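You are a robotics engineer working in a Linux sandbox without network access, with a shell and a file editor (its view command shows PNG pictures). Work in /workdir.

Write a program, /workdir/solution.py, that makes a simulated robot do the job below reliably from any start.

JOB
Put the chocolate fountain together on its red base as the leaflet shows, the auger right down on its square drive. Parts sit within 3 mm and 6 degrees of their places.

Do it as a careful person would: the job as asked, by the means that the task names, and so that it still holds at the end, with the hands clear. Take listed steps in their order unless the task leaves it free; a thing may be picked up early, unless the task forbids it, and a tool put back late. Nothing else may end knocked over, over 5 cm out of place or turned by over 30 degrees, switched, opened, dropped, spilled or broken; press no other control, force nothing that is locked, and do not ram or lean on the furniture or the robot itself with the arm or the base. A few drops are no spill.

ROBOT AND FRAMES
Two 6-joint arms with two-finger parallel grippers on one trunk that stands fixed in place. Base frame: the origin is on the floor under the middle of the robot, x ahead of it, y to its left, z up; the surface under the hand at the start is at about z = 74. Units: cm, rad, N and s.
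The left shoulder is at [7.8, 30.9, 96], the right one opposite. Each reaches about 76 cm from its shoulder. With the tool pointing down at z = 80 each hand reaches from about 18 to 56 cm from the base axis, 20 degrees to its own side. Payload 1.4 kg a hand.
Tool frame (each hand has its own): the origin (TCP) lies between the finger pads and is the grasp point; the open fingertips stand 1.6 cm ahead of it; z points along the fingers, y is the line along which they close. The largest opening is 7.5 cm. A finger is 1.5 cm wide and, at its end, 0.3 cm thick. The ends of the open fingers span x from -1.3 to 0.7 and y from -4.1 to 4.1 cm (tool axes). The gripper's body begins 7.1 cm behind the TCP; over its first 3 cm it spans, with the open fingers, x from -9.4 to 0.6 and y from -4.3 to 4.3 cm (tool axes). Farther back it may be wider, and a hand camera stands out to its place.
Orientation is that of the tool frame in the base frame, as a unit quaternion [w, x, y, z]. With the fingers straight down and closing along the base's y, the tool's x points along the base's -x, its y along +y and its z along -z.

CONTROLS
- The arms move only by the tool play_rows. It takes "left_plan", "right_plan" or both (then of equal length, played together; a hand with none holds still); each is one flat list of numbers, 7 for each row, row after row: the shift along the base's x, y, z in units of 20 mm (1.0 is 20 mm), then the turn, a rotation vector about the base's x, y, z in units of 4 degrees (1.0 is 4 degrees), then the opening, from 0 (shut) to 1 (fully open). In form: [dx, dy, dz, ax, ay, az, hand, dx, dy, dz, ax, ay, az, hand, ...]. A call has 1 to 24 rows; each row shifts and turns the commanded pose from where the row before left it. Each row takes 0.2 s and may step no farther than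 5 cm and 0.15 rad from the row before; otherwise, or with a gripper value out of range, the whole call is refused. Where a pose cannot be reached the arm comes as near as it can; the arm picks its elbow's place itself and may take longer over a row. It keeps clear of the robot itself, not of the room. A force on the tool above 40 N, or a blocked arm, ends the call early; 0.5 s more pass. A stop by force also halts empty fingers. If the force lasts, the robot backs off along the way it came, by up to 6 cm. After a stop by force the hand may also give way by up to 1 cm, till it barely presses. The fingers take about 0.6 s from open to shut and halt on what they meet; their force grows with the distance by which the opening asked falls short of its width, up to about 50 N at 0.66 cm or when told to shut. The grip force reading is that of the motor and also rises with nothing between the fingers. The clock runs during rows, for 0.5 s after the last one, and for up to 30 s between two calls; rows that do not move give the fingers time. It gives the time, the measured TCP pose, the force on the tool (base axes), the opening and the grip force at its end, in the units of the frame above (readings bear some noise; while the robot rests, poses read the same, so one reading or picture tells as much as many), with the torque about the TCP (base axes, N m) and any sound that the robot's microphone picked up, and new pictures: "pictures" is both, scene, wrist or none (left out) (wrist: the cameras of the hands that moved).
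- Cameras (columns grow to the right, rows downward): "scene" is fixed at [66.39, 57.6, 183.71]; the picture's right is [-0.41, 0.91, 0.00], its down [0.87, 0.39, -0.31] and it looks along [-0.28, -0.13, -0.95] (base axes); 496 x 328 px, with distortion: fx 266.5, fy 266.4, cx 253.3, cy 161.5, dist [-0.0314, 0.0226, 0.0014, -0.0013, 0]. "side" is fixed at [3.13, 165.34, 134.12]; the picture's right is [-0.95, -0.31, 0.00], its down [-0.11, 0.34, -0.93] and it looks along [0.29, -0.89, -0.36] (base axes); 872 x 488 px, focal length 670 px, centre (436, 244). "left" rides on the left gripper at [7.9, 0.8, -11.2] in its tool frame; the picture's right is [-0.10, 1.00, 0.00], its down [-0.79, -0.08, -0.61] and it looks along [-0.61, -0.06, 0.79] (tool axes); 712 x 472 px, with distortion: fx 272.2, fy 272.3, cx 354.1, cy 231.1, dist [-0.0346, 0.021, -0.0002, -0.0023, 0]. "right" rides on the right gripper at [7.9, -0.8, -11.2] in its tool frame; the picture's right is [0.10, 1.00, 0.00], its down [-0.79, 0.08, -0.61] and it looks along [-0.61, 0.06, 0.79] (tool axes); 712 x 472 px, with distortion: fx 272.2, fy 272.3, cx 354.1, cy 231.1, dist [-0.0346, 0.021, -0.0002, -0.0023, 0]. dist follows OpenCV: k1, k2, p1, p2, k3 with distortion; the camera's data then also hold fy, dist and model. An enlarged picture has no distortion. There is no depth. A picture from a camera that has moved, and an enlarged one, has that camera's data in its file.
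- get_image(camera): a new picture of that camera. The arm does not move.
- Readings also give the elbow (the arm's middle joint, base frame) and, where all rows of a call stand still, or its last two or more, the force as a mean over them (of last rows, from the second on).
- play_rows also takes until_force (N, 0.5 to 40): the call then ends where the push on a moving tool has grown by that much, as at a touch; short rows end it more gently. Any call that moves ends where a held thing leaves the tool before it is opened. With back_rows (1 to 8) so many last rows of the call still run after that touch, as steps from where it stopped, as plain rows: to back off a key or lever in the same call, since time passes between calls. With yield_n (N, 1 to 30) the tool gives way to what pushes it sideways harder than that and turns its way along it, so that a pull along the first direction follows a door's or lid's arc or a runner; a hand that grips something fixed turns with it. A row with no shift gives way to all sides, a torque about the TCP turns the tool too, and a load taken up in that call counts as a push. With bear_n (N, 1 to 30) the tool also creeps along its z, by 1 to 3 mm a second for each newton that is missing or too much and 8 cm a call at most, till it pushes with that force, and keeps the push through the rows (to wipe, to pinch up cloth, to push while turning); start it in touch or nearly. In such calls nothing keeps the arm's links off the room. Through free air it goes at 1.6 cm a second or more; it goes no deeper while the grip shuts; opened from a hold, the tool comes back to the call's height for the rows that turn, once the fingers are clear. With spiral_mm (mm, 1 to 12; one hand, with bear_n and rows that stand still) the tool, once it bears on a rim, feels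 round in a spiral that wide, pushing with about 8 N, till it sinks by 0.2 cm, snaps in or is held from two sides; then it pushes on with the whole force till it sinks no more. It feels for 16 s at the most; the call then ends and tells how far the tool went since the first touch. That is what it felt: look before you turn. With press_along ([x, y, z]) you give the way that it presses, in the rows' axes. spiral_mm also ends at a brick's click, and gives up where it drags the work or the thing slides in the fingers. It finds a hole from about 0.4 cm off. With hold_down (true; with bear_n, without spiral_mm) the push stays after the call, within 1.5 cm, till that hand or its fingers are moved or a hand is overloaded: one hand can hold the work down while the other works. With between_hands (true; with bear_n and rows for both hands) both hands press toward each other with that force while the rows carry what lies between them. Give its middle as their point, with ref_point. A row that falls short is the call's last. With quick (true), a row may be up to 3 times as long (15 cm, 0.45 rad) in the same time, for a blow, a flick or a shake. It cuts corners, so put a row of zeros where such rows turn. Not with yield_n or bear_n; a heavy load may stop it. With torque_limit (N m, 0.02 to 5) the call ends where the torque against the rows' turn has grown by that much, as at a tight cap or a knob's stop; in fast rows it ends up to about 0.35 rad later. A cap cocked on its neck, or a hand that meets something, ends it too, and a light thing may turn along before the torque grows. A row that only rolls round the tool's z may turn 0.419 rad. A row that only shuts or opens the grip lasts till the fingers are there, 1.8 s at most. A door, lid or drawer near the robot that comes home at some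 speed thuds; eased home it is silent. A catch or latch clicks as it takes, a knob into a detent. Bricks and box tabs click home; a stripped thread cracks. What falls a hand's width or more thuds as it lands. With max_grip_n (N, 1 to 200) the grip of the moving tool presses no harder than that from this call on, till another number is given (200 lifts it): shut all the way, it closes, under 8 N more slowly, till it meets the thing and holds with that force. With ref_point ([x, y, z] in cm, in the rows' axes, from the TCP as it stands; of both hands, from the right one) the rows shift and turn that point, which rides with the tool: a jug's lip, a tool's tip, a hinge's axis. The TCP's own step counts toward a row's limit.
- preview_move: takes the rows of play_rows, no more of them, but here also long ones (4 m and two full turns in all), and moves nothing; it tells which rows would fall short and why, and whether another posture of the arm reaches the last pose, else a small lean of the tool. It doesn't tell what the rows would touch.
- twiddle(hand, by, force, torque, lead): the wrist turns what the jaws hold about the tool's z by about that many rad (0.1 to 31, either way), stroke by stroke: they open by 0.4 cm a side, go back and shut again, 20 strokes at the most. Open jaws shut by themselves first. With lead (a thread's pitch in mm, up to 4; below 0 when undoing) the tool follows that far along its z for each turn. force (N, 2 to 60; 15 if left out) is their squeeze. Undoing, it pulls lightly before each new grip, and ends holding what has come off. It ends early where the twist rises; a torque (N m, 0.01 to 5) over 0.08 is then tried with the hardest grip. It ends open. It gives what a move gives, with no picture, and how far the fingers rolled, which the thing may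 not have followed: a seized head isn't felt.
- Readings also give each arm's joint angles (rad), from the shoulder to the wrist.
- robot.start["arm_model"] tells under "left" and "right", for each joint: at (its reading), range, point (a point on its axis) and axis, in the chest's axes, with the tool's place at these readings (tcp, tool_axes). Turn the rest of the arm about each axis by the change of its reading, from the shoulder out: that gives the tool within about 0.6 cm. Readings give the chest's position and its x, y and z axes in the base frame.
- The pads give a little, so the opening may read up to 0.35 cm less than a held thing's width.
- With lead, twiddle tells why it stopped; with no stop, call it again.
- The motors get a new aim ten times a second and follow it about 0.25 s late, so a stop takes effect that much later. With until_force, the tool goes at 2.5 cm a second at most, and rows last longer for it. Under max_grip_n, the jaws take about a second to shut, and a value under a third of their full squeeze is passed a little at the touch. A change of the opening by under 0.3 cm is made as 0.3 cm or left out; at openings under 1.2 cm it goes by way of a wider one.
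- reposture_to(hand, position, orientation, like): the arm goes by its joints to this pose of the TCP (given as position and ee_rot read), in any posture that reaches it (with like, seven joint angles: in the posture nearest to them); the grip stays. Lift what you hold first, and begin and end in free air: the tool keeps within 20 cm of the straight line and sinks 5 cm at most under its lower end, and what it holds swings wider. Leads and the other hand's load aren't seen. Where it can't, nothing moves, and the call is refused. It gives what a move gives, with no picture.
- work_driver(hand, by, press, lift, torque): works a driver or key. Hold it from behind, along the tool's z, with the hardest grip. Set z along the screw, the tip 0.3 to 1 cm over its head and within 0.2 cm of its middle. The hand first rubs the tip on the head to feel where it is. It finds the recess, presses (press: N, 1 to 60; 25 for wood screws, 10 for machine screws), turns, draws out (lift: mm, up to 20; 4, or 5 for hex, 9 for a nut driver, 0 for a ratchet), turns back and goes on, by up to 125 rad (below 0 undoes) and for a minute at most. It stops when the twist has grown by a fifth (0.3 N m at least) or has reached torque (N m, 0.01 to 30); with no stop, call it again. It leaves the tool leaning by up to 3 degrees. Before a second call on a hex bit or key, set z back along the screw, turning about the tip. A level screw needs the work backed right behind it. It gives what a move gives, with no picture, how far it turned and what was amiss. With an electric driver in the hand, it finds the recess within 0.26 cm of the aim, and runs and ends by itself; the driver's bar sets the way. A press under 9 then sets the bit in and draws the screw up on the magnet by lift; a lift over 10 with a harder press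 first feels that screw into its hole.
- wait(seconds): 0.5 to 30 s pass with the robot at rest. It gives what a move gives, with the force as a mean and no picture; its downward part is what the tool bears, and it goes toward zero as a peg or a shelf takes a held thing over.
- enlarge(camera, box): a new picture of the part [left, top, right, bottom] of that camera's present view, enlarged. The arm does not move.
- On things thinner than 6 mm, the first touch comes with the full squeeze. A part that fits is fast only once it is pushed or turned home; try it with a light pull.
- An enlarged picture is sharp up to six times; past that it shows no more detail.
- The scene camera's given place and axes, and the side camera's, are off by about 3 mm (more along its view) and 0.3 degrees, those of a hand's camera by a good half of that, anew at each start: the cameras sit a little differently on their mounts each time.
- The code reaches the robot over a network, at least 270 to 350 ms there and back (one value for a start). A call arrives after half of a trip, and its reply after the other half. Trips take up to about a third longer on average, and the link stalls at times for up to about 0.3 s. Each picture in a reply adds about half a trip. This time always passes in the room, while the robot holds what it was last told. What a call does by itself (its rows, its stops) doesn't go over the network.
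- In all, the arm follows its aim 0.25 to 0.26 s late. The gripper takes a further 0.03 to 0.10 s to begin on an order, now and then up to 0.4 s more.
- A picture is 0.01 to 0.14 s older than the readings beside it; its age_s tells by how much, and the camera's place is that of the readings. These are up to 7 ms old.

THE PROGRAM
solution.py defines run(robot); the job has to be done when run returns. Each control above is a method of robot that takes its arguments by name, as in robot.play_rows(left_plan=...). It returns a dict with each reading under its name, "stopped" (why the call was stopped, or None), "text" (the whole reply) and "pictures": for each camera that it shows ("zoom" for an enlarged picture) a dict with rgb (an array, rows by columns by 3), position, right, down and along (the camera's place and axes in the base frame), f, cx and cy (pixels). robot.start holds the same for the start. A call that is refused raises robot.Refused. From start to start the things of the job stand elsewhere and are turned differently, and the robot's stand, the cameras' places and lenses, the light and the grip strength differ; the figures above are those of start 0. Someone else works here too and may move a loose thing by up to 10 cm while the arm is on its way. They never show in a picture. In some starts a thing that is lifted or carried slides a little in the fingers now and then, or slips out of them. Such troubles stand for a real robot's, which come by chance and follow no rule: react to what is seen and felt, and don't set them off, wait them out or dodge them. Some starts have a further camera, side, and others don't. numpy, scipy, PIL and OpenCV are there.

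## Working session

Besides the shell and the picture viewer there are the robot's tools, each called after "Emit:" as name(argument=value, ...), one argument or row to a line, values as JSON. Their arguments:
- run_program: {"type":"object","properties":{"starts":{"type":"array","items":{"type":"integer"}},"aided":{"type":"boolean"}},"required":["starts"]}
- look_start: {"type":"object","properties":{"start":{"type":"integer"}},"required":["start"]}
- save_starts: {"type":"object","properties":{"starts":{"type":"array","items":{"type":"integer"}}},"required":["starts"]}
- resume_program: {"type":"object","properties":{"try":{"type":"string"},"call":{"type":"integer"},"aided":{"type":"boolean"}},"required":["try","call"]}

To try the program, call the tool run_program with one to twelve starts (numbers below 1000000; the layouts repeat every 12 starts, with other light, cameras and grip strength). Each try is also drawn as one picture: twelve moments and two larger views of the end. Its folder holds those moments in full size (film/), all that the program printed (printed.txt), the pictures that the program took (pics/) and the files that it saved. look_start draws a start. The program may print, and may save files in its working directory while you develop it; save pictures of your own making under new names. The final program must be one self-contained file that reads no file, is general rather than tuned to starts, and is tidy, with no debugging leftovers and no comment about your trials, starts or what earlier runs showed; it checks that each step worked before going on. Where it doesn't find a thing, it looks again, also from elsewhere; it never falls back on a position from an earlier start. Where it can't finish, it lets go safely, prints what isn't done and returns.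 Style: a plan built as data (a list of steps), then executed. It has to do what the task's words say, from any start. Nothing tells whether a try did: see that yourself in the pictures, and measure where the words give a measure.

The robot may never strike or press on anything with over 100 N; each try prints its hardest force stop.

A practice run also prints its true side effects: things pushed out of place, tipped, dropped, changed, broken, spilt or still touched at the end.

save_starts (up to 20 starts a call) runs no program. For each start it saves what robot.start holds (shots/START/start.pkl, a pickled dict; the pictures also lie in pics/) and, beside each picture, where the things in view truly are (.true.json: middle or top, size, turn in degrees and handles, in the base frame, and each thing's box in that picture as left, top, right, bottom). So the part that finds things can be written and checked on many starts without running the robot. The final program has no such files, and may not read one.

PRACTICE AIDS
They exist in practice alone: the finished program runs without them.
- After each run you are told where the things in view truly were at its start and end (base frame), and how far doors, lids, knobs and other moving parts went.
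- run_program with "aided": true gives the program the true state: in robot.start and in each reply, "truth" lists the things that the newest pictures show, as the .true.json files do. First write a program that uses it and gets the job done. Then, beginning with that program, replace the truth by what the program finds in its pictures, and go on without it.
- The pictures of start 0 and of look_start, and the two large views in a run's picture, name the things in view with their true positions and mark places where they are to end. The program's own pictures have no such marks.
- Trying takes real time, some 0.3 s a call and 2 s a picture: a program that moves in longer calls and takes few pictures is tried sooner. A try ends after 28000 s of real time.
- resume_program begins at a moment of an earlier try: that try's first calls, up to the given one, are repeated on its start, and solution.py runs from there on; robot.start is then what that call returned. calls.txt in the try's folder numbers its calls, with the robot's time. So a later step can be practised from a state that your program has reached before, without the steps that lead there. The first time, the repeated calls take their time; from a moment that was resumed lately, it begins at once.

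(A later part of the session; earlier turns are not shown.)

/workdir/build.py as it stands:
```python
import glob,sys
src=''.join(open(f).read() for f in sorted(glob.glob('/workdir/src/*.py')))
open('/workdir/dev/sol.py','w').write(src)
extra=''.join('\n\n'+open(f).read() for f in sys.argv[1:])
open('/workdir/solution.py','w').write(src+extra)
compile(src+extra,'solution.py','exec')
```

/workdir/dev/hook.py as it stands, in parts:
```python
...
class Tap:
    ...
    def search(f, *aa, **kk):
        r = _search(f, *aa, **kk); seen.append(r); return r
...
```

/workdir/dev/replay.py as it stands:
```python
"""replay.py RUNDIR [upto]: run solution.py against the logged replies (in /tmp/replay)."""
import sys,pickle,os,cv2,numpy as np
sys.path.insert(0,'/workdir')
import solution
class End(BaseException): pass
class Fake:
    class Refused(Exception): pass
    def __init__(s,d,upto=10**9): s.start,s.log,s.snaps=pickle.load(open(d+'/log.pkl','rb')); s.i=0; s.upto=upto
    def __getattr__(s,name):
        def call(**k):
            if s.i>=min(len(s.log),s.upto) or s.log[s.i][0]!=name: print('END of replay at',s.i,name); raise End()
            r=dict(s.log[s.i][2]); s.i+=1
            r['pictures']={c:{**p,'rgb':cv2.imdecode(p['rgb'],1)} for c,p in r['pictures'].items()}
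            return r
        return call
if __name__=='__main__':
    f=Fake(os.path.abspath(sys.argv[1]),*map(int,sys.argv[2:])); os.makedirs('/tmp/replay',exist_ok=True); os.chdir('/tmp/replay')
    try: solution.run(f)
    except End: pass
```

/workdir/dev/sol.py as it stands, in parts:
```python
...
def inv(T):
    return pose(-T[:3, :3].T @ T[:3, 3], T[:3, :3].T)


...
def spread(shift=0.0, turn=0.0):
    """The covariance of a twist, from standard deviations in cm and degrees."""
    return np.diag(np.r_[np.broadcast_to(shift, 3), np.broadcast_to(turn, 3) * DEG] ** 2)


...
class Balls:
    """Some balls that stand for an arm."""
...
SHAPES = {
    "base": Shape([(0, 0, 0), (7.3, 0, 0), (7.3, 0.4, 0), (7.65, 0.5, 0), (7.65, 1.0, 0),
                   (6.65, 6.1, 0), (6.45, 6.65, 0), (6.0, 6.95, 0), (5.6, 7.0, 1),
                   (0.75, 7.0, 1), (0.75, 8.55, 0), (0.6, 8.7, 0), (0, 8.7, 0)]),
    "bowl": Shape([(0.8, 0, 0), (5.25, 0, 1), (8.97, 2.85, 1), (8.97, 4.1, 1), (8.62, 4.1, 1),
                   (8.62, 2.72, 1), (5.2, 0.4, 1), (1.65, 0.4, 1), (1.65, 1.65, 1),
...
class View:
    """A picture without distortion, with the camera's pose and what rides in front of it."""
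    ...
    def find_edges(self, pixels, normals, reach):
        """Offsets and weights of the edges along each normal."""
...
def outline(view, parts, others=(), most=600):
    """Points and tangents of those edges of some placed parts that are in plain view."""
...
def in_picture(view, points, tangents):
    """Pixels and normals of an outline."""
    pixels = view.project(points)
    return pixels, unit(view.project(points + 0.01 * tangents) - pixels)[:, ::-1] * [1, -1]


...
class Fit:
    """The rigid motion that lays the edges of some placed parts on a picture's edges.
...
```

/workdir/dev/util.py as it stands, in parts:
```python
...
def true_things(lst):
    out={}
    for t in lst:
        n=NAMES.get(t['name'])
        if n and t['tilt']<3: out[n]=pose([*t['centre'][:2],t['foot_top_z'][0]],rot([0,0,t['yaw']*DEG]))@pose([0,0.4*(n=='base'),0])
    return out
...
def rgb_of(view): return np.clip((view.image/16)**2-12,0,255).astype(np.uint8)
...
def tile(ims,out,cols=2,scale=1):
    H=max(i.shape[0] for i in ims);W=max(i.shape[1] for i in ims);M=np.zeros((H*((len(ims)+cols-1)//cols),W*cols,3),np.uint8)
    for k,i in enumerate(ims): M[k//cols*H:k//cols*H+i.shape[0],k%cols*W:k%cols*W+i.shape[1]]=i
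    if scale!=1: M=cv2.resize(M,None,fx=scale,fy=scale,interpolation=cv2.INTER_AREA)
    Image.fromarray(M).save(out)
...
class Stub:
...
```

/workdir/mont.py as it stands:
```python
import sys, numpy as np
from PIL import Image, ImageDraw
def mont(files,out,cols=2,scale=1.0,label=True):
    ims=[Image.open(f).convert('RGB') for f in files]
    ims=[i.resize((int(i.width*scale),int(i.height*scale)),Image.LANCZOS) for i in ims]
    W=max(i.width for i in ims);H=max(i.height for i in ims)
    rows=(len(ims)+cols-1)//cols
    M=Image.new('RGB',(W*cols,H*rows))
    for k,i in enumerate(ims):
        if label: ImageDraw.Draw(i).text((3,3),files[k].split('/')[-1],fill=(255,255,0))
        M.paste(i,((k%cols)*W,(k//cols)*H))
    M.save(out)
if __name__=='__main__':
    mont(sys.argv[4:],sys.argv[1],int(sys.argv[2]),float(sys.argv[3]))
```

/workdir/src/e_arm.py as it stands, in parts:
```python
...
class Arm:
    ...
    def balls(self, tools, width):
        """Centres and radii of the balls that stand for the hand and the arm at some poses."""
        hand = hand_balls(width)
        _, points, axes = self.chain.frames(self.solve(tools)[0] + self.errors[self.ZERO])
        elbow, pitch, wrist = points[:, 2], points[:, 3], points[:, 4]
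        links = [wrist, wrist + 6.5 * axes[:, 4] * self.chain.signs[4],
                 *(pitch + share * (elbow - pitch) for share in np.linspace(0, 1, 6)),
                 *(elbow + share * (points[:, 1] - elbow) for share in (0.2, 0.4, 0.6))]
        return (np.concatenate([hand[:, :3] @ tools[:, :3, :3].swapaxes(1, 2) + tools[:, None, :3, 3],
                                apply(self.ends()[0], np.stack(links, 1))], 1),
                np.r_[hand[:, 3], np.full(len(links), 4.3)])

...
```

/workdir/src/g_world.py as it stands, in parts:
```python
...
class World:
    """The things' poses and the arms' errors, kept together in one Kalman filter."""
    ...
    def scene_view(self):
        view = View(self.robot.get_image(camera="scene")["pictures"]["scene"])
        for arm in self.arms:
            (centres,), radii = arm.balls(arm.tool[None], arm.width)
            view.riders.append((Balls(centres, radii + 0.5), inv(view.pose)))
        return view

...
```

```bash
cd /workdir && python3 - <<'EOF'
def sub(path, old, new, count=1):
    s=open(path).read(); assert old in s, (path, old); open(path,'w').write(s.replace(old,new,count))
sub('src/e_arm.py','''np.linspace(0, 1, 6)),
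                 *(elbow + share * (points[:, 1] - elbow) for share in (0.2, 0.4, 0.6))]''','''np.linspace(0, 1, 6))]''')
sub('src/g_world.py','''            view.riders.append((Balls(centres, radii + 0.5), inv(view.pose)))''','''            upper = np.linspace(centres[-1], arm.chain.hub, 6)
            view.riders.append((Balls(np.vstack([centres, upper]), np.r_[radii, [4.3] * 6] + 0.5),
                                inv(view.pose)))''')
EOF
cat >> dev/util.py <<'EOF'
def load(d):
    d=glob.glob(f'/workdir/runs/{int(d):03d}_*')[0]
    st,log,snaps=pickle.load(open(d+'/log.pkl','rb'))
    def pic(n):
        """picture of call number n (1-based, as printed)"""
        p=dict(list(log[n-1][2]['pictures'].values())[0]); p['rgb']=cv2.imdecode(p['rgb'],1); return p
    return st,log,snaps,pic
def world_at(st,snap):
    w=World(Stub(st)); w.poses.update(snap['poses']); w.doubt=snap['doubt'].copy(); w.fountain=list(snap['fountain'])
    for a,d in zip(w.arms,snap['arms']): a.__dict__.update({k:copy(v) for k,v in d.items()})
    return w
def paint(view,parts,others=(),k=2,width=.7):
    im=cv2.resize(rgb_of(view),None,fx=k,fy=k,interpolation=cv2.INTER_CUBIC)
    p,t=outline(view,parts,others); px,n=in_picture(view,p,t); o,s=view.find_edges(px,n,2); l=(s*np.exp(-.5*(o/width)**2)).max(1)
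    for a,v in zip((px+.5)*k-.5,l): cv2.circle(im,tuple((a*16).astype(int)),12,(int(255*(1-v)),0,int(255*v)),-1,cv2.LINE_AA,4)
    return im
EOF
python3 build.py dev/hook.py && python3 dev/replay.py runs/013_start1 | tail -5; cat > dev/an16.py <<'EOF'
from util import *
st,log,snaps,pic=load(13); P=true_things(st['truth'])
v=View(pic(11)); f=Fit(v,[(SHAPES['board'],P['board'])],spread([1,1,.02],[.1,.1,3])).search(); print(f.support,v.grain)
tile([paint(v,f.parts)],'/workdir/pics/m.png',1)
EOF
python3 dev/an16.py
```

```text
  hunt 16 tower True 0.3s [([26.0, 45.0], np.float64(0.76))] err[-0.71, 0.28, -0.17] tilt 0.3/0
  hunt 17 crown True 0.3s [([53.0, 42.0], np.float64(0.84))] err[-0.89, 0.3, 0.04] tilt 0.1/0
calibrate 17 t=18 left base
END of replay at 18 get_image
real 7s calls 18
0.6240853882095998 2.4927790582180025
```

View /workdir/pics/m.png

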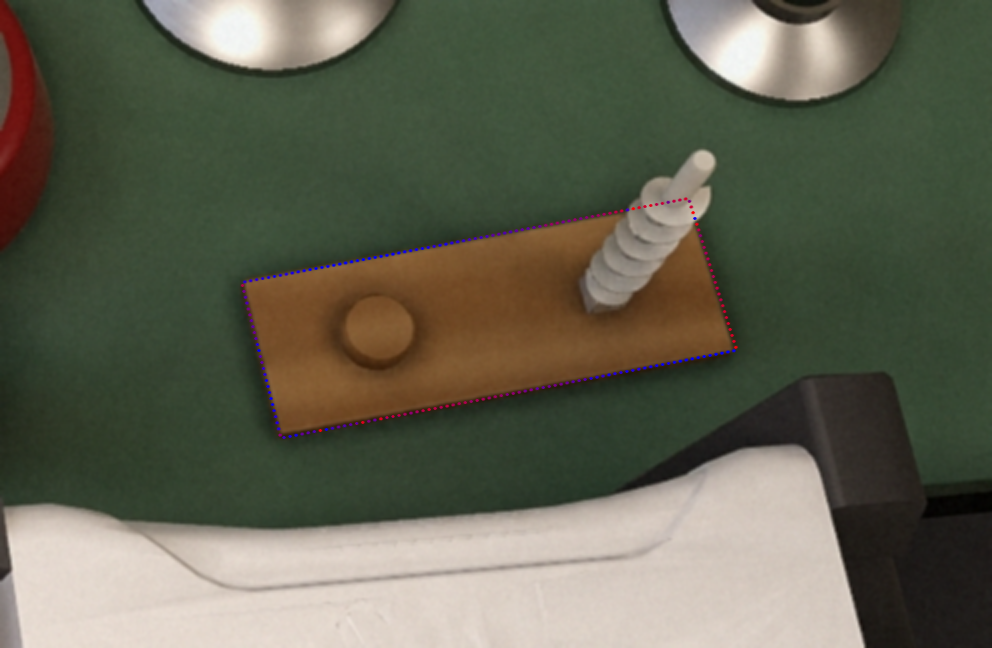

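Emit:
run_program(
  starts=[1],
  aided=true,
)

```text
start 1: the program crashed; ended at 504 s after 302 calls; force stops 0; side effects: none; picture: runs/014_start1/film.png
truly, at the start (base frame, cm): fountain base middle [39.4, 45.4, 79.1], turned -92.0 degrees; fountain bowl middle [30.4, 72.4, 76.1], turned -60.0 degrees; fountain auger middle [29.4, 15.2, 83.2], turned -85.0 degrees; fountain tower middle [26.4, 44.2, 81.7], turned -3.0 degrees; large fountain tier middle [47.8, 27.0, 75.6], turned -76.0 degrees; middle fountain tier middle [43.0, 4.1, 75.6], turned 27.0 degrees; small fountain tier middle [52.1, 60.4, 75.6], turned -82.0 degrees; fountain crown middle [54.1, 41.2, 75.3], turned 168.0 degrees; peg board middle [28.9, 20.1, 75.1], turned -85.0 degrees
truly, at the end (base frame, cm): fountain base middle [39.4, 45.4, 79.1], turned -92.0 degrees; fountain bowl middle [39.9, 45.4, 83.1], turned -95.0 degrees; fountain auger middle [39.8, 45.3, 91.0], turned -2.0 degrees; fountain tower middle [39.9, 45.4, 89.1], turned -44.0 degrees; large fountain tier middle [39.9, 45.3, 86.9], turned -26.0 degrees; middle fountain tier middle [40.0, 45.4, 90.1], turned 92.0 degrees; small fountain tier middle [40.0, 45.3, 93.1], turned -62.0 degrees; fountain crown middle [54.1, 41.2, 75.3], turned 168.0 degrees; press barrel middle [28.5, -71.0, 79.0], turned -90.0 degrees; press piston middle [28.5, -60.0, 75.5], turned -90.0 degrees
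02] 0.4deg err[-0.7, 0.52, 0.07] tilt 0.1/0 | base err[-0.58, 0.47, -0.01] tilt 0.0/0
align 287 t=477 left  21.55
  look 288 left tool [38.66, 45.56, 99.57] corr [-0.01, 0.0, 0.0] 0.00deg small:0.76/362 middle:0.84/228 bowl:0.86/90 tower:0.83/41 auger:0.00/0
      held small foot-base [-0.13, 0.07, 21.59] FNone moved [-0.0, -0.0, 0.0] 0.0deg err[-0.71, 0.52, 0.07] tilt 0.1/0 | base err[-0.58, 0.47, -0.01] tilt 0.0/0
  look 290 left tool [38.81, 45.55, 99.53] corr [-0.02, 0.03, 0.01] 0.04deg small:0.75/360 middle:0.83/226 bowl:0.86/85 tower:0.83/43 auger:0.00/0
      held small foot-base [0.04, 0.03, 21.53] FNone moved [0.01, -0.0, -0.01] 0.1deg err[-0.65, 0.49, 0.02] tilt 0.3/0 | base err[-0.58, 0.47, -0.01] tilt 0.0/0
lower 290 t=480 left small  17.65
  look 292 left tool [38.82, 45.48, 95.5] corr [0.04, -0.1, -0.02] 0.07deg small:0.81/321 middle:0.90/212 bowl:0.81/175 tower:0.80/115 large:0.86/70 auger:0.86/37
      held small foot-base [0.02, -0.02, 17.5] FNone moved [-0.01, 0.0, -0.0] 0.1deg err[-0.75, 0.54, -0.01] tilt 0.2/0 | base err[-0.57, 0.48, -0.01] tilt 0.0/0
let_go 292 t=484 left
open_to 293 t=486 6.3
   width 6.27 force 0.1
  look 296 left tool [38.08, 45.04, 101.87] corr [-0.02, 0.03, 0.08] 0.03deg small:0.88/247 tower:0.67/94 bowl:0.91/59 auger:0.76/42 middle:0.87/36
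calibrate 296 t=490 left base
take 296 t=490 crown left t48 c2.6 touch(-0.2, 0, 0.5)
calibrate 296 t=490 left crown
open_to 296 t=490 7.6
   width 7.47 force 0.1
SETBACK the left arm finds no free way
calibrate 297 t=493 left base
take 297 t=493 crown left t48 c2.6 touch(-0.2, 0, 0.5)
calibrate 297 t=493 left crown
open_to 297 t=493 7.6
   width 7.47 force 0.1
SETBACK the left arm finds no free way
calibrate 298 t=494 left base
take 298 t=494 crown left t48 c2.6 touch(-0.2, 0, 0.5)
calibrate 298 t=494 left crown
open_to 298 t=494 7.6
   width 7.47 force 0.2
SETBACK the left arm finds no free way
park 299 t=496 left
park 300 t=502 right
real 800s calls 302
Traceback (most recent call last):
  File "solution.py", line 1715, in run
    pickle.dump((robot.start, tap.log, SNAPS), open('log.pkl', 'wb'))
    ~~~~~~~~~~~^^^^^^^^^^^^^^^^^^^^^^^^^^^^^^^^^^^^^^^^^^^^^^^^^^^^^^
_pickle.PicklingError: Can't pickle <class '<run_path>.Grip'>: import of module '<run_path>' failed
```

```bash
cd /workdir && sed -n '14,175p' runs/014_start1/printed.txt | cut -c1-200 | grep -v "^open_to\|^calibrate"
```

```text
  look 19 left tool [28.81, 44.95, 99.53] corr [-1.15, -0.59, -0.15] 4.49deg large:0.87/152 board:0.96/204 bowl:0.81/207 tower:0.78/230 base:0.88/131 small:0.85/130 auger:0.76/140 crown:0.64/100
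  look 21 left tool [36.55, 40.5, 100.98] corr [0.21, -0.05, 0.15] 0.25deg bowl:0.75/303 tower:0.82/208 large:0.80/183 base:0.89/132 small:0.79/128 crown:0.67/111
take 21 t=43 bowl left t38 c1.5 touch(0.7, 0, 1.6)
   width 5.5 force 0.2
  look 24 left tool [29.04, 71.3, 81.9] corr [0.02, -0.22, -0.29] 0.34deg bowl:0.76/526 small:0.86/89
  look 26 left tool [29.4, 72.46, 78.62] corr [0.01, 0.15, -0.03] 0.07deg bowl:0.73/580 small:0.89/42
  look 28 left tool [29.4, 72.45, 76.23] corr [0.01, 0.07, -0.02] 0.06deg bowl:0.72/525 small:0.74/38
   width 3.23 force 49.7
  look 31 left tool [28.94, 71.48, 77.51] corr [-0.0, -0.03, -0.0] 0.06deg bowl:0.72/530 small:0.82/72
      held bowl foot-base [-10.05, 26.1, 1.29] FNone moved [-0.08, 0.04, 0.03] 0.7deg err[-0.73, 0.39, -0.07] tilt 2.1/2 | base err[-0.71, 0.33, -0.01] tilt 0.1/0
seat 31 t=62 left bowl
  look 34 left tool [29.1, 40.88, 93.01] corr [0.01, 0.07, -0.3] 0.49deg bowl:0.73/529 large:0.87/236 tower:0.83/156 base:0.96/48
      held bowl foot-base [-9.67, -4.58, 16.79] FNone moved [-0.0, 0.0, 0.0] 0.0deg err[-0.65, 0.46, 0.03] tilt 1.4/1 | base err[-0.73, 0.34, -0.01] tilt 0.1/0
align 35 t=76 left  10.25
  look 36 left tool [38.21, 45.17, 86.86] corr [0.02, -0.03, -0.05] 0.11deg bowl:0.72/529 large:0.91/185 base:0.90/135 tower:0.62/49
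      held bowl foot-base [-0.58, -0.31, 10.63] FNone moved [-0.01, -0.0, -0.0] 0.0deg err[-0.75, 0.34, -0.02] tilt 2.0/2 | base err[-0.72, 0.33, -0.01] tilt 0.1/0
  look 41 left tool [38.68, 45.55, 86.41] corr [0.0, 0.04, 0.01] 0.09deg bowl:0.73/529 large:0.91/166 base:0.91/141
      held bowl foot-base [-0.07, 0.11, 10.2] FNone moved [-0.0, 0.0, -0.0] 0.0deg err[-0.68, 0.32, -0.06] tilt 0.3/0 | base err[-0.72, 0.33, -0.01] tilt 0.1/0
  look 46 left tool [38.55, 45.42, 86.17] corr [-0.01, 0.02, -0.02] 0.07deg bowl:0.72/529 large:0.91/174 base:0.90/137
      held bowl foot-base [-0.21, -0.02, 9.95] FNone moved [0.0, -0.0, -0.0] 0.0deg err[-0.71, 0.39, -0.01] tilt 0.6/1 | base err[-0.72, 0.32, -0.01] tilt 0.1/0
  look 50 left tool [38.73, 45.36, 86.36] corr [-0.02, -0.04, -0.03] 0.06deg bowl:0.72/529 large:0.92/173 base:0.91/140
      held bowl foot-base [-0.01, -0.09, 10.14] FNone moved [-0.0, 0.0, 0.0] 0.0deg err[-0.73, 0.33, -0.02] tilt 0.2/0 | base err[-0.72, 0.32, -0.01] tilt 0.1/0
lower 51 t=96 left bowl  8.75
  look 53 left tool [38.77, 45.44, 85.05] corr [0.02, -0.01, 0.01] 0.05deg bowl:0.72/529 large:0.92/176 base:0.90/131
      held bowl foot-base [0.04, -0.0, 8.83] FNone moved [-0.0, -0.0, -0.0] 0.0deg err[-0.68, 0.31, -0.02] tilt 0.1/0 | base err[-0.72, 0.32, -0.01] tilt 0.1/0
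align 53 t=98 left  8.75
  look 54 left tool [38.78, 45.44, 85.04] corr [0.0, -0.0, -0.01] 0.03deg bowl:0.72/529 large:0.92/176 base:0.90/131
      held bowl foot-base [0.04, -0.0, 8.83] FNone moved [0.0, 0.0, 0.0] 0.0deg err[-0.68, 0.31, -0.03] tilt 0.1/0 | base err[-0.72, 0.32, -0.0] tilt 0.1/0
lower 54 t=98 left bowl  7.0
  look 56 left tool [38.8, 45.51, 83.19] corr [0.03, 0.0, 0.01] 0.02deg bowl:0.71/525 large:0.92/173 base:0.91/98 tower:0.97/45
      held bowl foot-base [0.07, 0.07, 6.98] FNone moved [-0.0, -0.0, 0.0] 0.2deg err[-0.75, 0.38, -0.08] tilt 0.2/0 | base err[-0.72, 0.32, -0.0] tilt 0.1/0
let_go 56 t=102 left
   width 5.53 force 0.0
  look 60 left tool [38.86, 45.53, 90.18] corr [-0.03, -0.07, 0.03] 0.06deg bowl:0.79/484 large:0.91/100
  look 62 left tool [41.81, 46.46, 91.73] corr [0.11, 0.11, 0.02] 0.10deg bowl:0.80/757 large:0.82/253 small:0.84/42 crown:0.72/30
find_drive 62 t=113 left 
   drive 0.49 87.8 [ 0.04  0.06 -0.07  0.    0.    0.14]
take 63 t=113 auger left t32 c0.4 touch(-0.2, 0, 0.5)
   width 3.23 force 0.0
  look 66 left tool [27.82, 15.55, 96.86] corr [-0.16, 0.08, 0.04] 0.52deg large:0.88/182 middle:0.82/146 auger:0.77/130 board:0.70/40 crown:0.77/26
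  look 68 left tool [28.08, 15.62, 92.47] corr [0.03, 0.06, 0.01] 0.05deg auger:0.68/248 large:0.90/240 middle:0.79/147 board:0.87/107
  look 73 left tool [28.24, 15.63, 90.27] corr [-0.02, 0.04, -0.01] 0.07deg auger:0.66/310 large:0.90/252 middle:0.80/149 board:0.88/144
  look 75 left tool [28.16, 15.75, 90.37] corr [0.01, 0.0, 0.04] 0.05deg auger:0.66/308 large:0.88/251 middle:0.73/156 board:0.92/115
   width 0.87 force 50.4
  look 78 left tool [28.0, 15.84, 92.77] corr [-0.02, -0.03, 0.01] 0.08deg auger:0.65/269 large:0.88/238 middle:0.69/149 board:0.89/108
      held auger foot-base [-10.78, -30.03, 3.5] FNone moved [0.09, -0.04, 0.05] 0.8deg err[-0.85, 0.39, 0.09] tilt 0.4/0 yaw 1 | base err[-0.72, 0.33, -0.01] tilt 0.0/0
seat 78 t=138 left auger
  look 80 left tool [32.55, 37.36, 103.94] corr [-0.04, -0.07, -0.0] 0.06deg auger:0.63/271 bowl:0.73/511 crown:0.65/77 tower:0.82/73 large:0.83/59
      held auger foot-base [-6.57, -8.06, 14.63] FNone moved [-0.01, 0.01, -0.04] 1.5deg err[-0.66, 0.31, 0.02] tilt 1.0/1 yaw -0 | base err[-0.72, 0.33, -0.01] tilt 0.0/0
align 81 t=148 left  10.65
  look 82 left tool [38.79, 45.32, 100.96] corr [-0.01, 0.02, 0.01] 0.02deg auger:0.62/270 bowl:0.79/349 crown:0.67/69 small:0.57/54
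      held auger foot-base [-0.18, 0.05, 11.65] FNone moved [-0.0, 0.05, -0.01] 0.8deg err[-0.65, 0.33, -0.06] tilt 0.4/0 yaw -0 | base err[-0.72, 0.33, -0.01] tilt 0.0/0
  look 85 left tool [38.87, 45.37, 99.93] corr [-0.01, 0.04, 0.04] 0.05deg auger:0.64/269 bowl:0.80/381 crown:0.64/70 small:0.50/40
      held auger foot-base [-0.0, 0.01, 10.63] FNone moved [-0.02, -0.01, 0.01] 0.7deg err[-0.73, 0.34, 0.03] tilt 0.1/0 yaw 1 | base err[-0.71, 0.33, -0.01] tilt 0.0/0
lower 85 t=152 left auger  10.15
  look 87 left tool [38.92, 45.31, 99.52] corr [0.01, -0.0, 0.0] 0.01deg auger:0.62/269 bowl:0.81/395 crown:0.65/66 small:0.59/33
      held auger foot-base [0.12, -0.03, 10.24] FNone moved [-0.0, -0.0, 0.01] 0.4deg err[-0.77, 0.27, 0.03] tilt 0.5/1 yaw 1 | base err[-0.71, 0.33, -0.01] tilt 0.0/0
align 87 t=154 left  10.15
  look 88 left tool [38.91, 45.31, 99.53] corr [-0.0, -0.0, 0.0] 0.01deg auger:0.63/268 bowl:0.81/395 crown:0.64/66 small:0.52/34
      held auger foot-base [0.12, -0.04, 10.25] FNone moved [0.0, -0.0, 0.01] 0.2deg err[-0.78, 0.26, 0.04] tilt 0.6/1 yaw 0 | base err[-0.71, 0.33, -0.01] tilt 0.0/0
  look 92 left tool [39.01, 45.34, 99.58] corr [-0.01, -0.04, -0.04] 0.07deg auger:0.63/267 bowl:0.80/401 crown:0.66/69 small:0.55/38
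      held auger foot-base [0.01, -0.06, 10.3] FNone moved [-0.02, 0.01, 0.0] 0.7deg err[-0.77, 0.26, -0.0] tilt 0.3/1 yaw 1 | base err[-0.71, 0.33, -0.01] tilt 0.0/0
lower 92 t=160 left auger  8.7
  look 94 left tool [38.97, 45.44, 98.08] corr [0.01, 0.01, 0.01] 0.02deg auger:0.59/267 bowl:0.79/465 crown:0.63/62 small:0.65/26
      held auger foot-base [0.07, 0.08, 8.8] FNone moved [0.03, 0.03, -0.01] 0.6deg err[-0.75, 0.39, -0.01] tilt 0.1/0 yaw 0 | base err[-0.71, 0.33, -0.01] tilt 0.0/0
let_go 94 t=163 left
   width 3.27 force 0.1
  look 98 left tool [38.55, 45.07, 104.09] corr [-0.01, -0.01, 0.03] 0.07deg bowl:0.81/254 auger:0.70/148 small:0.66/58 crown:0.71/49
take 98 t=170 tower left t45 c1.9 touch(-0.2, 0, 0.5)
   width 5.97 force 0.0
  look 101 left tool [25.34, 43.18, 91.17] corr [0.03, 0.06, -0.06] 0.12deg bowl:0.78/692 tower:0.82/312 auger:0.67/211 crown:0.72/79 base:0.85/66
  look 103 left tool [25.45, 43.82, 86.93] corr [0.01, -0.01, -0.0] 0.05deg tower:0.83/332 bowl:0.69/270 auger:0.68/142 crown:0.68/104 base:0.84/91
  look 105 left tool [25.46, 43.95, 84.83] corr [0.0, -0.03, -0.01] 0.07deg tower:0.80/349 bowl:0.68/226 auger:0.59/98 base:0.87/101 crown:0.74/73
  look 107 left tool [25.37, 44.07, 84.75] corr [-0.02, 0.03, 0.01] 0.08deg tower:0.80/350 bowl:0.62/225 base:0.78/100 auger:0.57/98 crown:0.76/69
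   width 3.73 force 50.0
  look 110 left tool [24.94, 43.96, 87.04] corr [-0.02, -0.01, 0.02] 0.10deg tower:0.85/322 bowl:0.67/265 auger:0.64/179 base:0.84/90 crown:0.70/86
      held tower foot-base [-14.2, -1.44, 2.32] FNone moved [0.02, -0.14, 0.03] 1.0deg err[-0.81, 0.34, 0.02] tilt 1.4/1 | base err[-0.71, 0.33, -0.0] tilt 0.1/0
seat 110 t=190 left tower
  look 113 left tool [29.95, 40.22, 114.08] corr [0.1, 0.05, 0.07] 0.07deg tower:0.82/325 bowl:0.79/46
      held tower foot-base [-8.86, -5.18, 29.35] FNone moved [-0.0, 0.01, -0.01] 0.1deg err[-0.55, 0.46, 0.05] tilt 0.8/0 | base err[-0.71, 0.33, -0.0] tilt 0.1/0
align 114 t=202 left  25.55
  look 115 left tool [38.55, 45.49, 110.94] corr [-0.01, -0.02, -0.03] 0.04deg tower:0.80/324
      held tower foot-base [-0.23, 0.1, 26.22] FNone moved [-0.01, -0.01, -0.0] 0.1deg err[-0.54, 0.34, 0.02] tilt 0.7/0 | base err[-0.71, 0.33, -0.0] tilt 0.1/0
  look 120 left tool [38.69, 45.39, 110.43] corr [-0.0, -0.0, -0.0] 0.01deg tower:0.81/324
      held tower foot-base [0.1, 0.07, 25.71] FNone moved [-0.0, -0.0, -0.0] 0.0deg err[-0.55, 0.36, 0.01] tilt 0.4/1 | base err[-0.71, 0.33, -0.0] tilt 0.1/0
  look 125 left tool [38.69, 45.37, 110.25] corr [-0.0, -0.0, -0.0] 0.00deg tower:0.81/324
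      held tower foot-base [-0.01, -0.02, 25.52] FNone moved [0.01, 0.01, -0.0] 0.0deg err[-0.47, 0.32, 0.02] tilt 0.3/0 | base err[-0.71, 0.33, -0.0] tilt 0.1/0
lower 125 t=213 left tower  22.15
  look 127 left tool [38.61, 45.42, 107.04] corr [-0.06, -0.0, -0.02] 0.06deg tower:0.82/325 small:0.79/42
      held tower foot-base [-0.0, 0.07, 22.32] FNone moved [0.0, 0.0, 0.0] 0.0deg err[-0.54, 0.38, 0.02] tilt 0.2/1 | base err[-0.72, 0.33, -0.0] tilt 0.1/0
align 127 t=217 left  22.15
  look 128 left tool [38.59, 45.41, 107.04] corr [-0.02, -0.01, 0.0] 0.01deg tower:0.82/325 small:0.80/42
      held tower foot-base [-0.02, 0.07, 22.32] FNone moved [0.0, 0.0, 0.0] 0.0deg err[-0.56, 0.38, 0.02] tilt 0.2/1 | base err[-0.72, 0.33, -0.0] tilt 0.1/0
  look 132 left tool [38.59, 45.36, 107.19] corr [-0.05, -0.0, -0.02] 0.05deg tower:0.82/325 small:0.80/46
      held tower foot-base [-0.06, 0.0, 22.46] FNone moved [0.0, 0.0, -0.0] 0.0deg err[-0.66, 0.32, 0.06] tilt 0.1/0 | base err[-0.72, 0.33, -0.0] tilt 0.1/0
  look 137 left tool [38.67, 45.4, 106.84] corr [-0.0, 0.01, 0.02] 0.04deg tower:0.81/325 small:0.79/42
      held tower foot-base [0.06, 0.08, 22.11] FNone moved [-0.01, 0.0, 0.0] 0.0deg err[-0.68, 0.37, -0.09] tilt 0.3/1 | base err[-0.72, 0.33, -0.0] tilt 0.1/0
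  look 142 left tool [38.52, 45.31, 106.66] corr [-0.0, -0.03, -0.01] 0.04deg tower:0.82/326 small:0.81/59
      held tower foot-base [-0.19, -0.05, 21.93] FNone moved [0.0, -0.0, -0.0] 0.0deg err[-0.65, 0.37, 0.03] tilt 0.4/0 | base err[-0.72, 0.33, -0.0] tilt 0.1/0
lower 143 t=235 left tower  20.45
  look 145 left tool [38.6, 45.25, 105.21] corr [0.04, -0.01, -0.0] 0.06deg tower:0.83/327 small:0.79/66 bowl:0.94/49
      held tower foot-base [-0.04, -0.15, 20.49] FNone moved [-0.0, 0.0, 0.0] 0.0deg err[-0.65, 0.4, -0.01] tilt 0.2/1 | base err[-0.72, 0.33, 0.0] tilt 0.1/0
align 145 t=238 left  20.45
  look 146 left tool [38.6, 45.25, 105.2] corr [0.0, -0.0, -0.01] 0.03deg tower:0.83/327 small:0.80/66 bowl:0.94/49
      held tower foot-base [-0.04, -0.15, 20.48] FNone moved [-0.0, 0.0, -0.0] 0.0deg err[-0.65, 0.4, -0.02] tilt 0.2/1 | base err[-0.72, 0.33, 0.0] tilt 0.1/0
  look 151 left tool [38.51, 45.32, 105.2] corr [-0.03, 0.02, -0.02] 0.06deg tower:0.82/327 small:0.81/65 bowl:0.95/48
      held tower foot-base [-0.11, 0.0, 20.48] FNone moved [-0.0, 0.0, 0.0] 0.0deg err[-0.64, 0.39, -0.02] tilt 0.3/1 | base err[-0.72, 0.33, 0.0] tilt 0.1/0
  look 154 left tool [38.72, 45.37, 105.12] corr [-0.01, 0.02, 0.0] 0.03deg tower:0.82/327 small:0.80/67 bowl:0.93/47
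      held tower foot-base [0.06, -0.01, 20.4] FNone moved [0.01, 0.0, 0.0] 0.1deg err[-0.64, 0.32, 0.0] tilt 0.2/0 | base err[-0.72, 0.33, 0.0] tilt 0.1/0
lower 154 t=248 left tower  9.25
  look 156 left tool [38.53, 45.32, 93.94] corr [0.02, 0.0, 0.02] 0.06deg tower:0.81/327 bowl:0.84/439
      held tower foot-base [-0.19, -0.11, 9.2] FNone moved [-0.03, -0.01, -0.01] 0.2deg err[-0.75, 0.36, 0.0] tilt 0.6/0 | base err[-0.72, 0.33, 0.0] tilt 0.1/0
align 156 t=254 left  9.25
  look 157 left tool [38.53, 45.32, 93.93] corr [-0.0, 0.0, -0.0] 0.02deg tower:0.81/327 bowl:0.83/441
      held tower foot-base [-0.2, -0.11, 9.2] FNone moved [-0.0, -0.0, 0.0] 0.0deg err[-0.75, 0.36, 0.0] tilt 0.6/0 | base err[-0.72, 0.33, 0.0] tilt 0.1/0
  look 162 left tool [38.61, 45.38, 93.87] corr [-0.01, -0.0, -0.0] 0.02deg tower:0.79/327 bowl:0.82/441
      held tower foot-base [-0.08, 0.01, 9.14] FNone moved [-0.0, 0.0, -0.0] 0.0deg err[-0.76, 0.34, 0.04] tilt 0.3/0 | base err[-0.72, 0.33, 0.0] tilt 0.1/0
  look 167 left tool [38.73, 45.32, 93.99] corr [0.02, -0.01, 0.02] 0.00deg tower:0.79/327 bowl:0.82/426
      held tower foot-base [0.14, 0.02, 9.27] FNone moved [0.0, 0.0, 0.0] 0.0deg err[-0.71, 0.39, -0.03] tilt 0.4/1 | base err[-0.72, 0.33, 0.0] tilt 0.1/0
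  look 170 left tool [38.58, 45.38, 93.94] corr [-0.0, 0.01, 0.01] 0.01deg tower:0.79/327 bowl:0.83/434
      held tower foot-base [-0.06, 0.04, 9.21] FNone moved [-0.01, -0.0, 0.0] 0.0deg err[-0.67, 0.34, 0.02] tilt 0.1/1 | base err[-0.72, 0.33, 0.0] tilt 0.1/0
lower 171 t=272 left tower  7.4
  look 173 left tool [38.72, 45.36, 92.12] corr [-0.01, 0.02, -0.02] 0.06deg tower:0.78/326 bowl:0.80/542 large:0.87/58
      held tower foot-base [-0.01, -0.01, 7.39] FNone moved [-0.07, -0.02, -0.0] 0.4deg err[-0.75, 0.41, -0.0] tilt 0.5/0 | base err[-0.72, 0.33, 0.0] tilt 0.1/0
let_go 173 t=274 left
   width 6.02 force 0.2
  look 177 left tool [38.32, 45.17, 99.09] corr [-0.03, -0.03, 0.03] 0.10deg tower:0.80/269 bowl:0.92/212 auger:0.79/44
take 177 t=280 large left t54 c1.1 touch(0.7, 0, 1.6)
   width 7.32 force 0.0
  look 181 left tool [45.47, 28.07, 84.31] corr [0.17, -0.12, 0.05] 0.15deg large:0.81/319 crown:0.72/172 middle:0.84/123 bowl:0.50/68
  look 183 left tool [45.68, 27.76, 80.13] corr [-0.05, 0.07, 0.05] 0.17deg large:0.84/490 crown:0.72/196 middle:0.79/143 bowl:0.34/73
chase 183 t=293 base  False
  hunt 183 base True 0.8s [([40.0, 46.0], np.float64(0.53)), ([37.0, 45.0], np.float64(0.33)), ([40.0, 46.0], np.float64(0.38))] err[-0.24, 0.98, 0.0] tilt 0.0/0
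  look 188 left tool [46.25, 27.7, 77.88] corr [-0.01, -0.03, 0.0] 0.13deg large:0.72/512 crown:0.79/196 middle:0.80/129 bowl:0.63/19
  look 190 left tool [45.97, 27.68, 77.68] corr [0.01, 0.03, 0.0] 0.03deg large:0.72/507 crown:0.78/199 middle:0.82/136 bowl:0.66/29
   width 4.93 force 49.5
  look 193 left tool [45.47, 27.69, 79.73] corr [-0.04, -0.0, -0.04] 0.09deg large:0.76/473 crown:0.72/197 middle:0.79/148 bowl:0.55/56
      held large foot-base [7.07, -18.9, 2.08] FNone moved [0.11, 0.06, 0.06] 0.4deg err[-0.82, 0.31, 0.08] tilt 1.2/1 | base err[-0.42, 0.91, 0.0] tilt 0.0/0
seat 193 t=308 left large
  look 196 left tool [29.77, 40.67, 107.57] corr [0.02, 0.2, 0.04] 0.26deg large:0.77/472 bowl:0.89/104 tower:0.85/98
      held large foot-base [-8.6, -4.82, 29.94] FNone moved [0.01, 0.01, -0.01] 0.1deg err[-0.64, 0.62, 0.13] tilt 0.5/0 | base err[-0.54, 0.77, -0.01] tilt 0.0/0
align 197 t=320 left  25.55
  look 198 left tool [37.84, 45.6, 103.51] corr [0.0, 0.07, -0.03] 0.08deg large:0.76/473 tower:0.76/101 bowl:0.91/35
```

View /workdir/runs/014_start1/film.png

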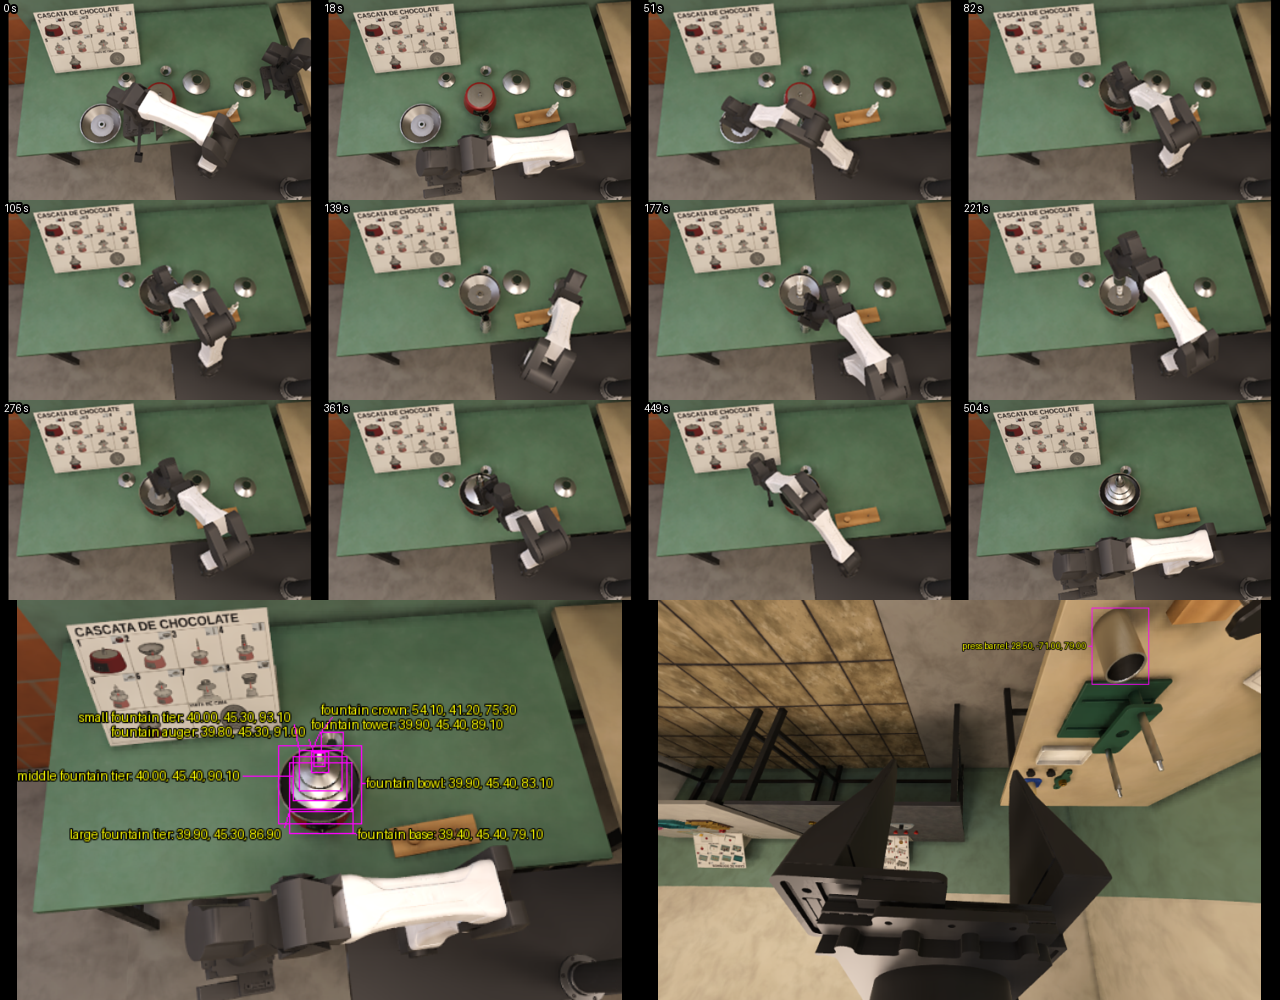

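```bash
cd /workdir && sed -n '176,290p' runs/014_start1/printed.txt | cut -c1-170 | grep -v "^open_to\|^calibrate\|  look" | sed 's/FNone//; s/| base.*//' | head -60; python3 mont.py pics/m.png 2 0.6 runs/014_start1/look0063_drive.jpg runs/014_start1/look0183.jpg runs/014_start1/look0094.jpg runs/014_start1/look0292.jpg
```

```text
      held large foot-base [-0.57, 0.13, 25.86]  moved [-0.0, -0.0, 0.01] 0.0deg err[-0.72, 0.62, 0.05] tilt 1.3/1 
      held large foot-base [0.05, -0.04, 25.72]  moved [-0.0, 0.0, -0.01] 0.1deg err[-0.65, 0.63, 0.11] tilt 0.3/0 
lower 203 t=326 left large  21.55
      held large foot-base [-0.05, 0.19, 21.53]  moved [0.0, -0.01, 0.0] 0.1deg err[-0.65, 0.56, 0.02] tilt 0.4/1 
align 205 t=330 left  21.55
      held large foot-base [-0.04, 0.21, 21.51]  moved [-0.0, 0.0, 0.0] 0.0deg err[-0.65, 0.57, -0.0] tilt 0.4/1 
      held large foot-base [-0.01, 0.0, 21.6]  moved [0.0, 0.0, -0.0] 0.0deg err[-0.65, 0.66, -0.01] tilt 0.3/0 
lower 209 t=335 left large  18.05
      held large foot-base [-0.03, -0.04, 17.92]  moved [-0.01, 0.0, 0.01] 0.1deg err[-0.67, 0.59, 0.01] tilt 0.1/0 
align 211 t=338 left  18.05
      held large foot-base [-0.03, -0.04, 17.91]  moved [-0.0, -0.0, 0.0] 0.0deg err[-0.67, 0.69, -0.0] tilt 0.1/0 
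lower 212 t=338 left large  14.95
      held large foot-base [-0.07, 0.07, 14.79]  moved [0.0, 0.0, -0.0] 0.0deg err[-0.71, 0.6, -0.02] tilt 0.2/0 
align 214 t=343 left  14.95
      held large foot-base [-0.08, 0.07, 14.78]  moved [-0.0, -0.0, -0.0] 0.0deg err[-0.71, 0.61, -0.03] tilt 0.2/0 
      held large foot-base [0.02, 0.03, 14.77]  moved [0.01, -0.0, -0.01] 0.0deg err[-0.71, 0.65, -0.04] tilt 0.2/0 
lower 218 t=348 left large  11.4
      held large foot-base [1.37, 1.61, 14.6]  moved [-0.89, 0.33, 0.02] 14.4deg err[-0.91, 1.34, -0.22] tilt 7.4/11 
wiggle 220 t=352 [38.38, 44.6, 88.44] [2.55, 0.84, 2.51] 0.17 0
      held large foot-base [0.17, -0.2, 11.41]  moved [0.06, -0.81, 0.07] 4.2deg err[-0.74, 0.54, -0.1] tilt 3.1/3 
let_go 223 t=361 left
   width 7.33 force 0.1
take 227 t=367 middle left t45 c0.8 touch(0.7, 0, 1.6)
   width 6.83 force 0.1
   width 4.43 force 49.8
      held middle foot-base [2.67, -41.26, 2.15]  moved [0.21, -0.03, 0.12] 0.8deg err[-0.89, 0.33, 0.04] tilt 0.8/1 
seat 239 t=390 left middle
      held middle foot-base [-8.38, -5.74, 29.52]  moved [0.01, 0.01, -0.01] 0.1deg err[-0.61, 0.54, 0.0] tilt 0.2/0 
align 243 t=402 left  25.55
      held middle foot-base [-0.08, 0.22, 26.31]  moved [-0.0, 0.0, -0.0] 0.0deg err[-0.61, 0.49, -0.01] tilt 0.3/0 
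      held middle foot-base [0.15, 0.08, 25.68]  moved [-0.0, 0.0, 0.0] 0.0deg err[-0.61, 0.54, -0.04] tilt 0.2/0 
      held middle foot-base [-0.04, -0.02, 25.61]  moved [-0.01, -0.0, -0.0] 0.0deg err[-0.59, 0.54, -0.0] tilt 0.3/1 
lower 252 t=412 left middle  21.55
      held middle foot-base [0.03, -0.03, 21.29]  moved [0.0, -0.0, -0.01] 0.1deg err[-0.71, 0.53, -0.02] tilt 0.3/0 
align 254 t=416 left  21.55
      held middle foot-base [0.03, -0.03, 21.29]  moved [0.0, -0.0, 0.0] 0.0deg err[-0.7, 0.53, -0.03] tilt 0.3/0 
lower 255 t=416 left middle  18.05
      held middle foot-base [-0.13, -0.11, 17.88]  moved [0.01, 0.0, -0.0] 0.1deg err[-0.74, 0.46, -0.04] tilt 0.4/1 
align 257 t=421 left  18.05
      held middle foot-base [-0.16, -0.12, 17.87]  moved [0.0, 0.0, 0.0] 0.0deg err[-0.76, 0.45, 0.05] tilt 0.3/1 
      held middle foot-base [0.04, -0.03, 17.94]  moved [-0.0, -0.0, 0.0] 0.0deg err[-0.75, 0.45, 0.02] tilt 0.3/0 
lower 260 t=424 left middle  14.55
      held middle foot-base [0.07, -0.02, 14.52]  moved [-0.01, -0.01, 0.01] 0.0deg err[-0.73, 0.45, 0.0] tilt 0.2/0 
let_go 262 t=428 left
   width 6.83 force 0.0
take 266 t=436 small left t45 c0.9 touch(0.7, 0, 1.6)
   width 6.33 force 0.0
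   width 3.97 force 50.1
      held small foot-base [12.1, 14.93, 1.84]  moved [-0.13, 0.07, -0.07] 0.3deg err[-0.58, 0.4, 0.03] tilt 0.6/1 
seat 276 t=454 left small
      held small foot-base [-8.93, -5.01, 29.8]  moved [0.01, 0.0, -0.03] 0.4deg err[-0.6, 0.55, 0.09] tilt 0.2/0 
align 280 t=468 left  25.55
      held small foot-base [-0.21, -0.01, 26.26]  moved [-0.0, -0.0, 0.0] 0.0deg err[-0.66, 0.47, -0.05] tilt 1.2/1 
      held small foot-base [0.06, 0.02, 25.57]  moved [-0.0, -0.0, -0.0] 0.0deg err[-0.62, 0.48, -0.04] tilt 0.1/0 
lower 285 t=473 left small  21.55
      held small foot-base [-0.12, 0.07, 21.58]  moved [-0.0, 0.0, 0.02] 0.4deg err[-0.7, 0.52, 0.07] tilt 0.1/0 
align 287 t=477 left  21.55
      held small foot-base [-0.13, 0.07, 21.59]  moved [-0.0, -0.0, 0.0] 0.0deg err[-0.71, 0.52, 0.07] tilt 0.1/0 
      held small foot-base [0.04, 0.03, 21.53]  moved [0.01, -0.0, -0.01] 0.1deg err[-0.65, 0.49, 0.02] tilt 0.3/0 
lower 290 t=480 left small  17.65
```

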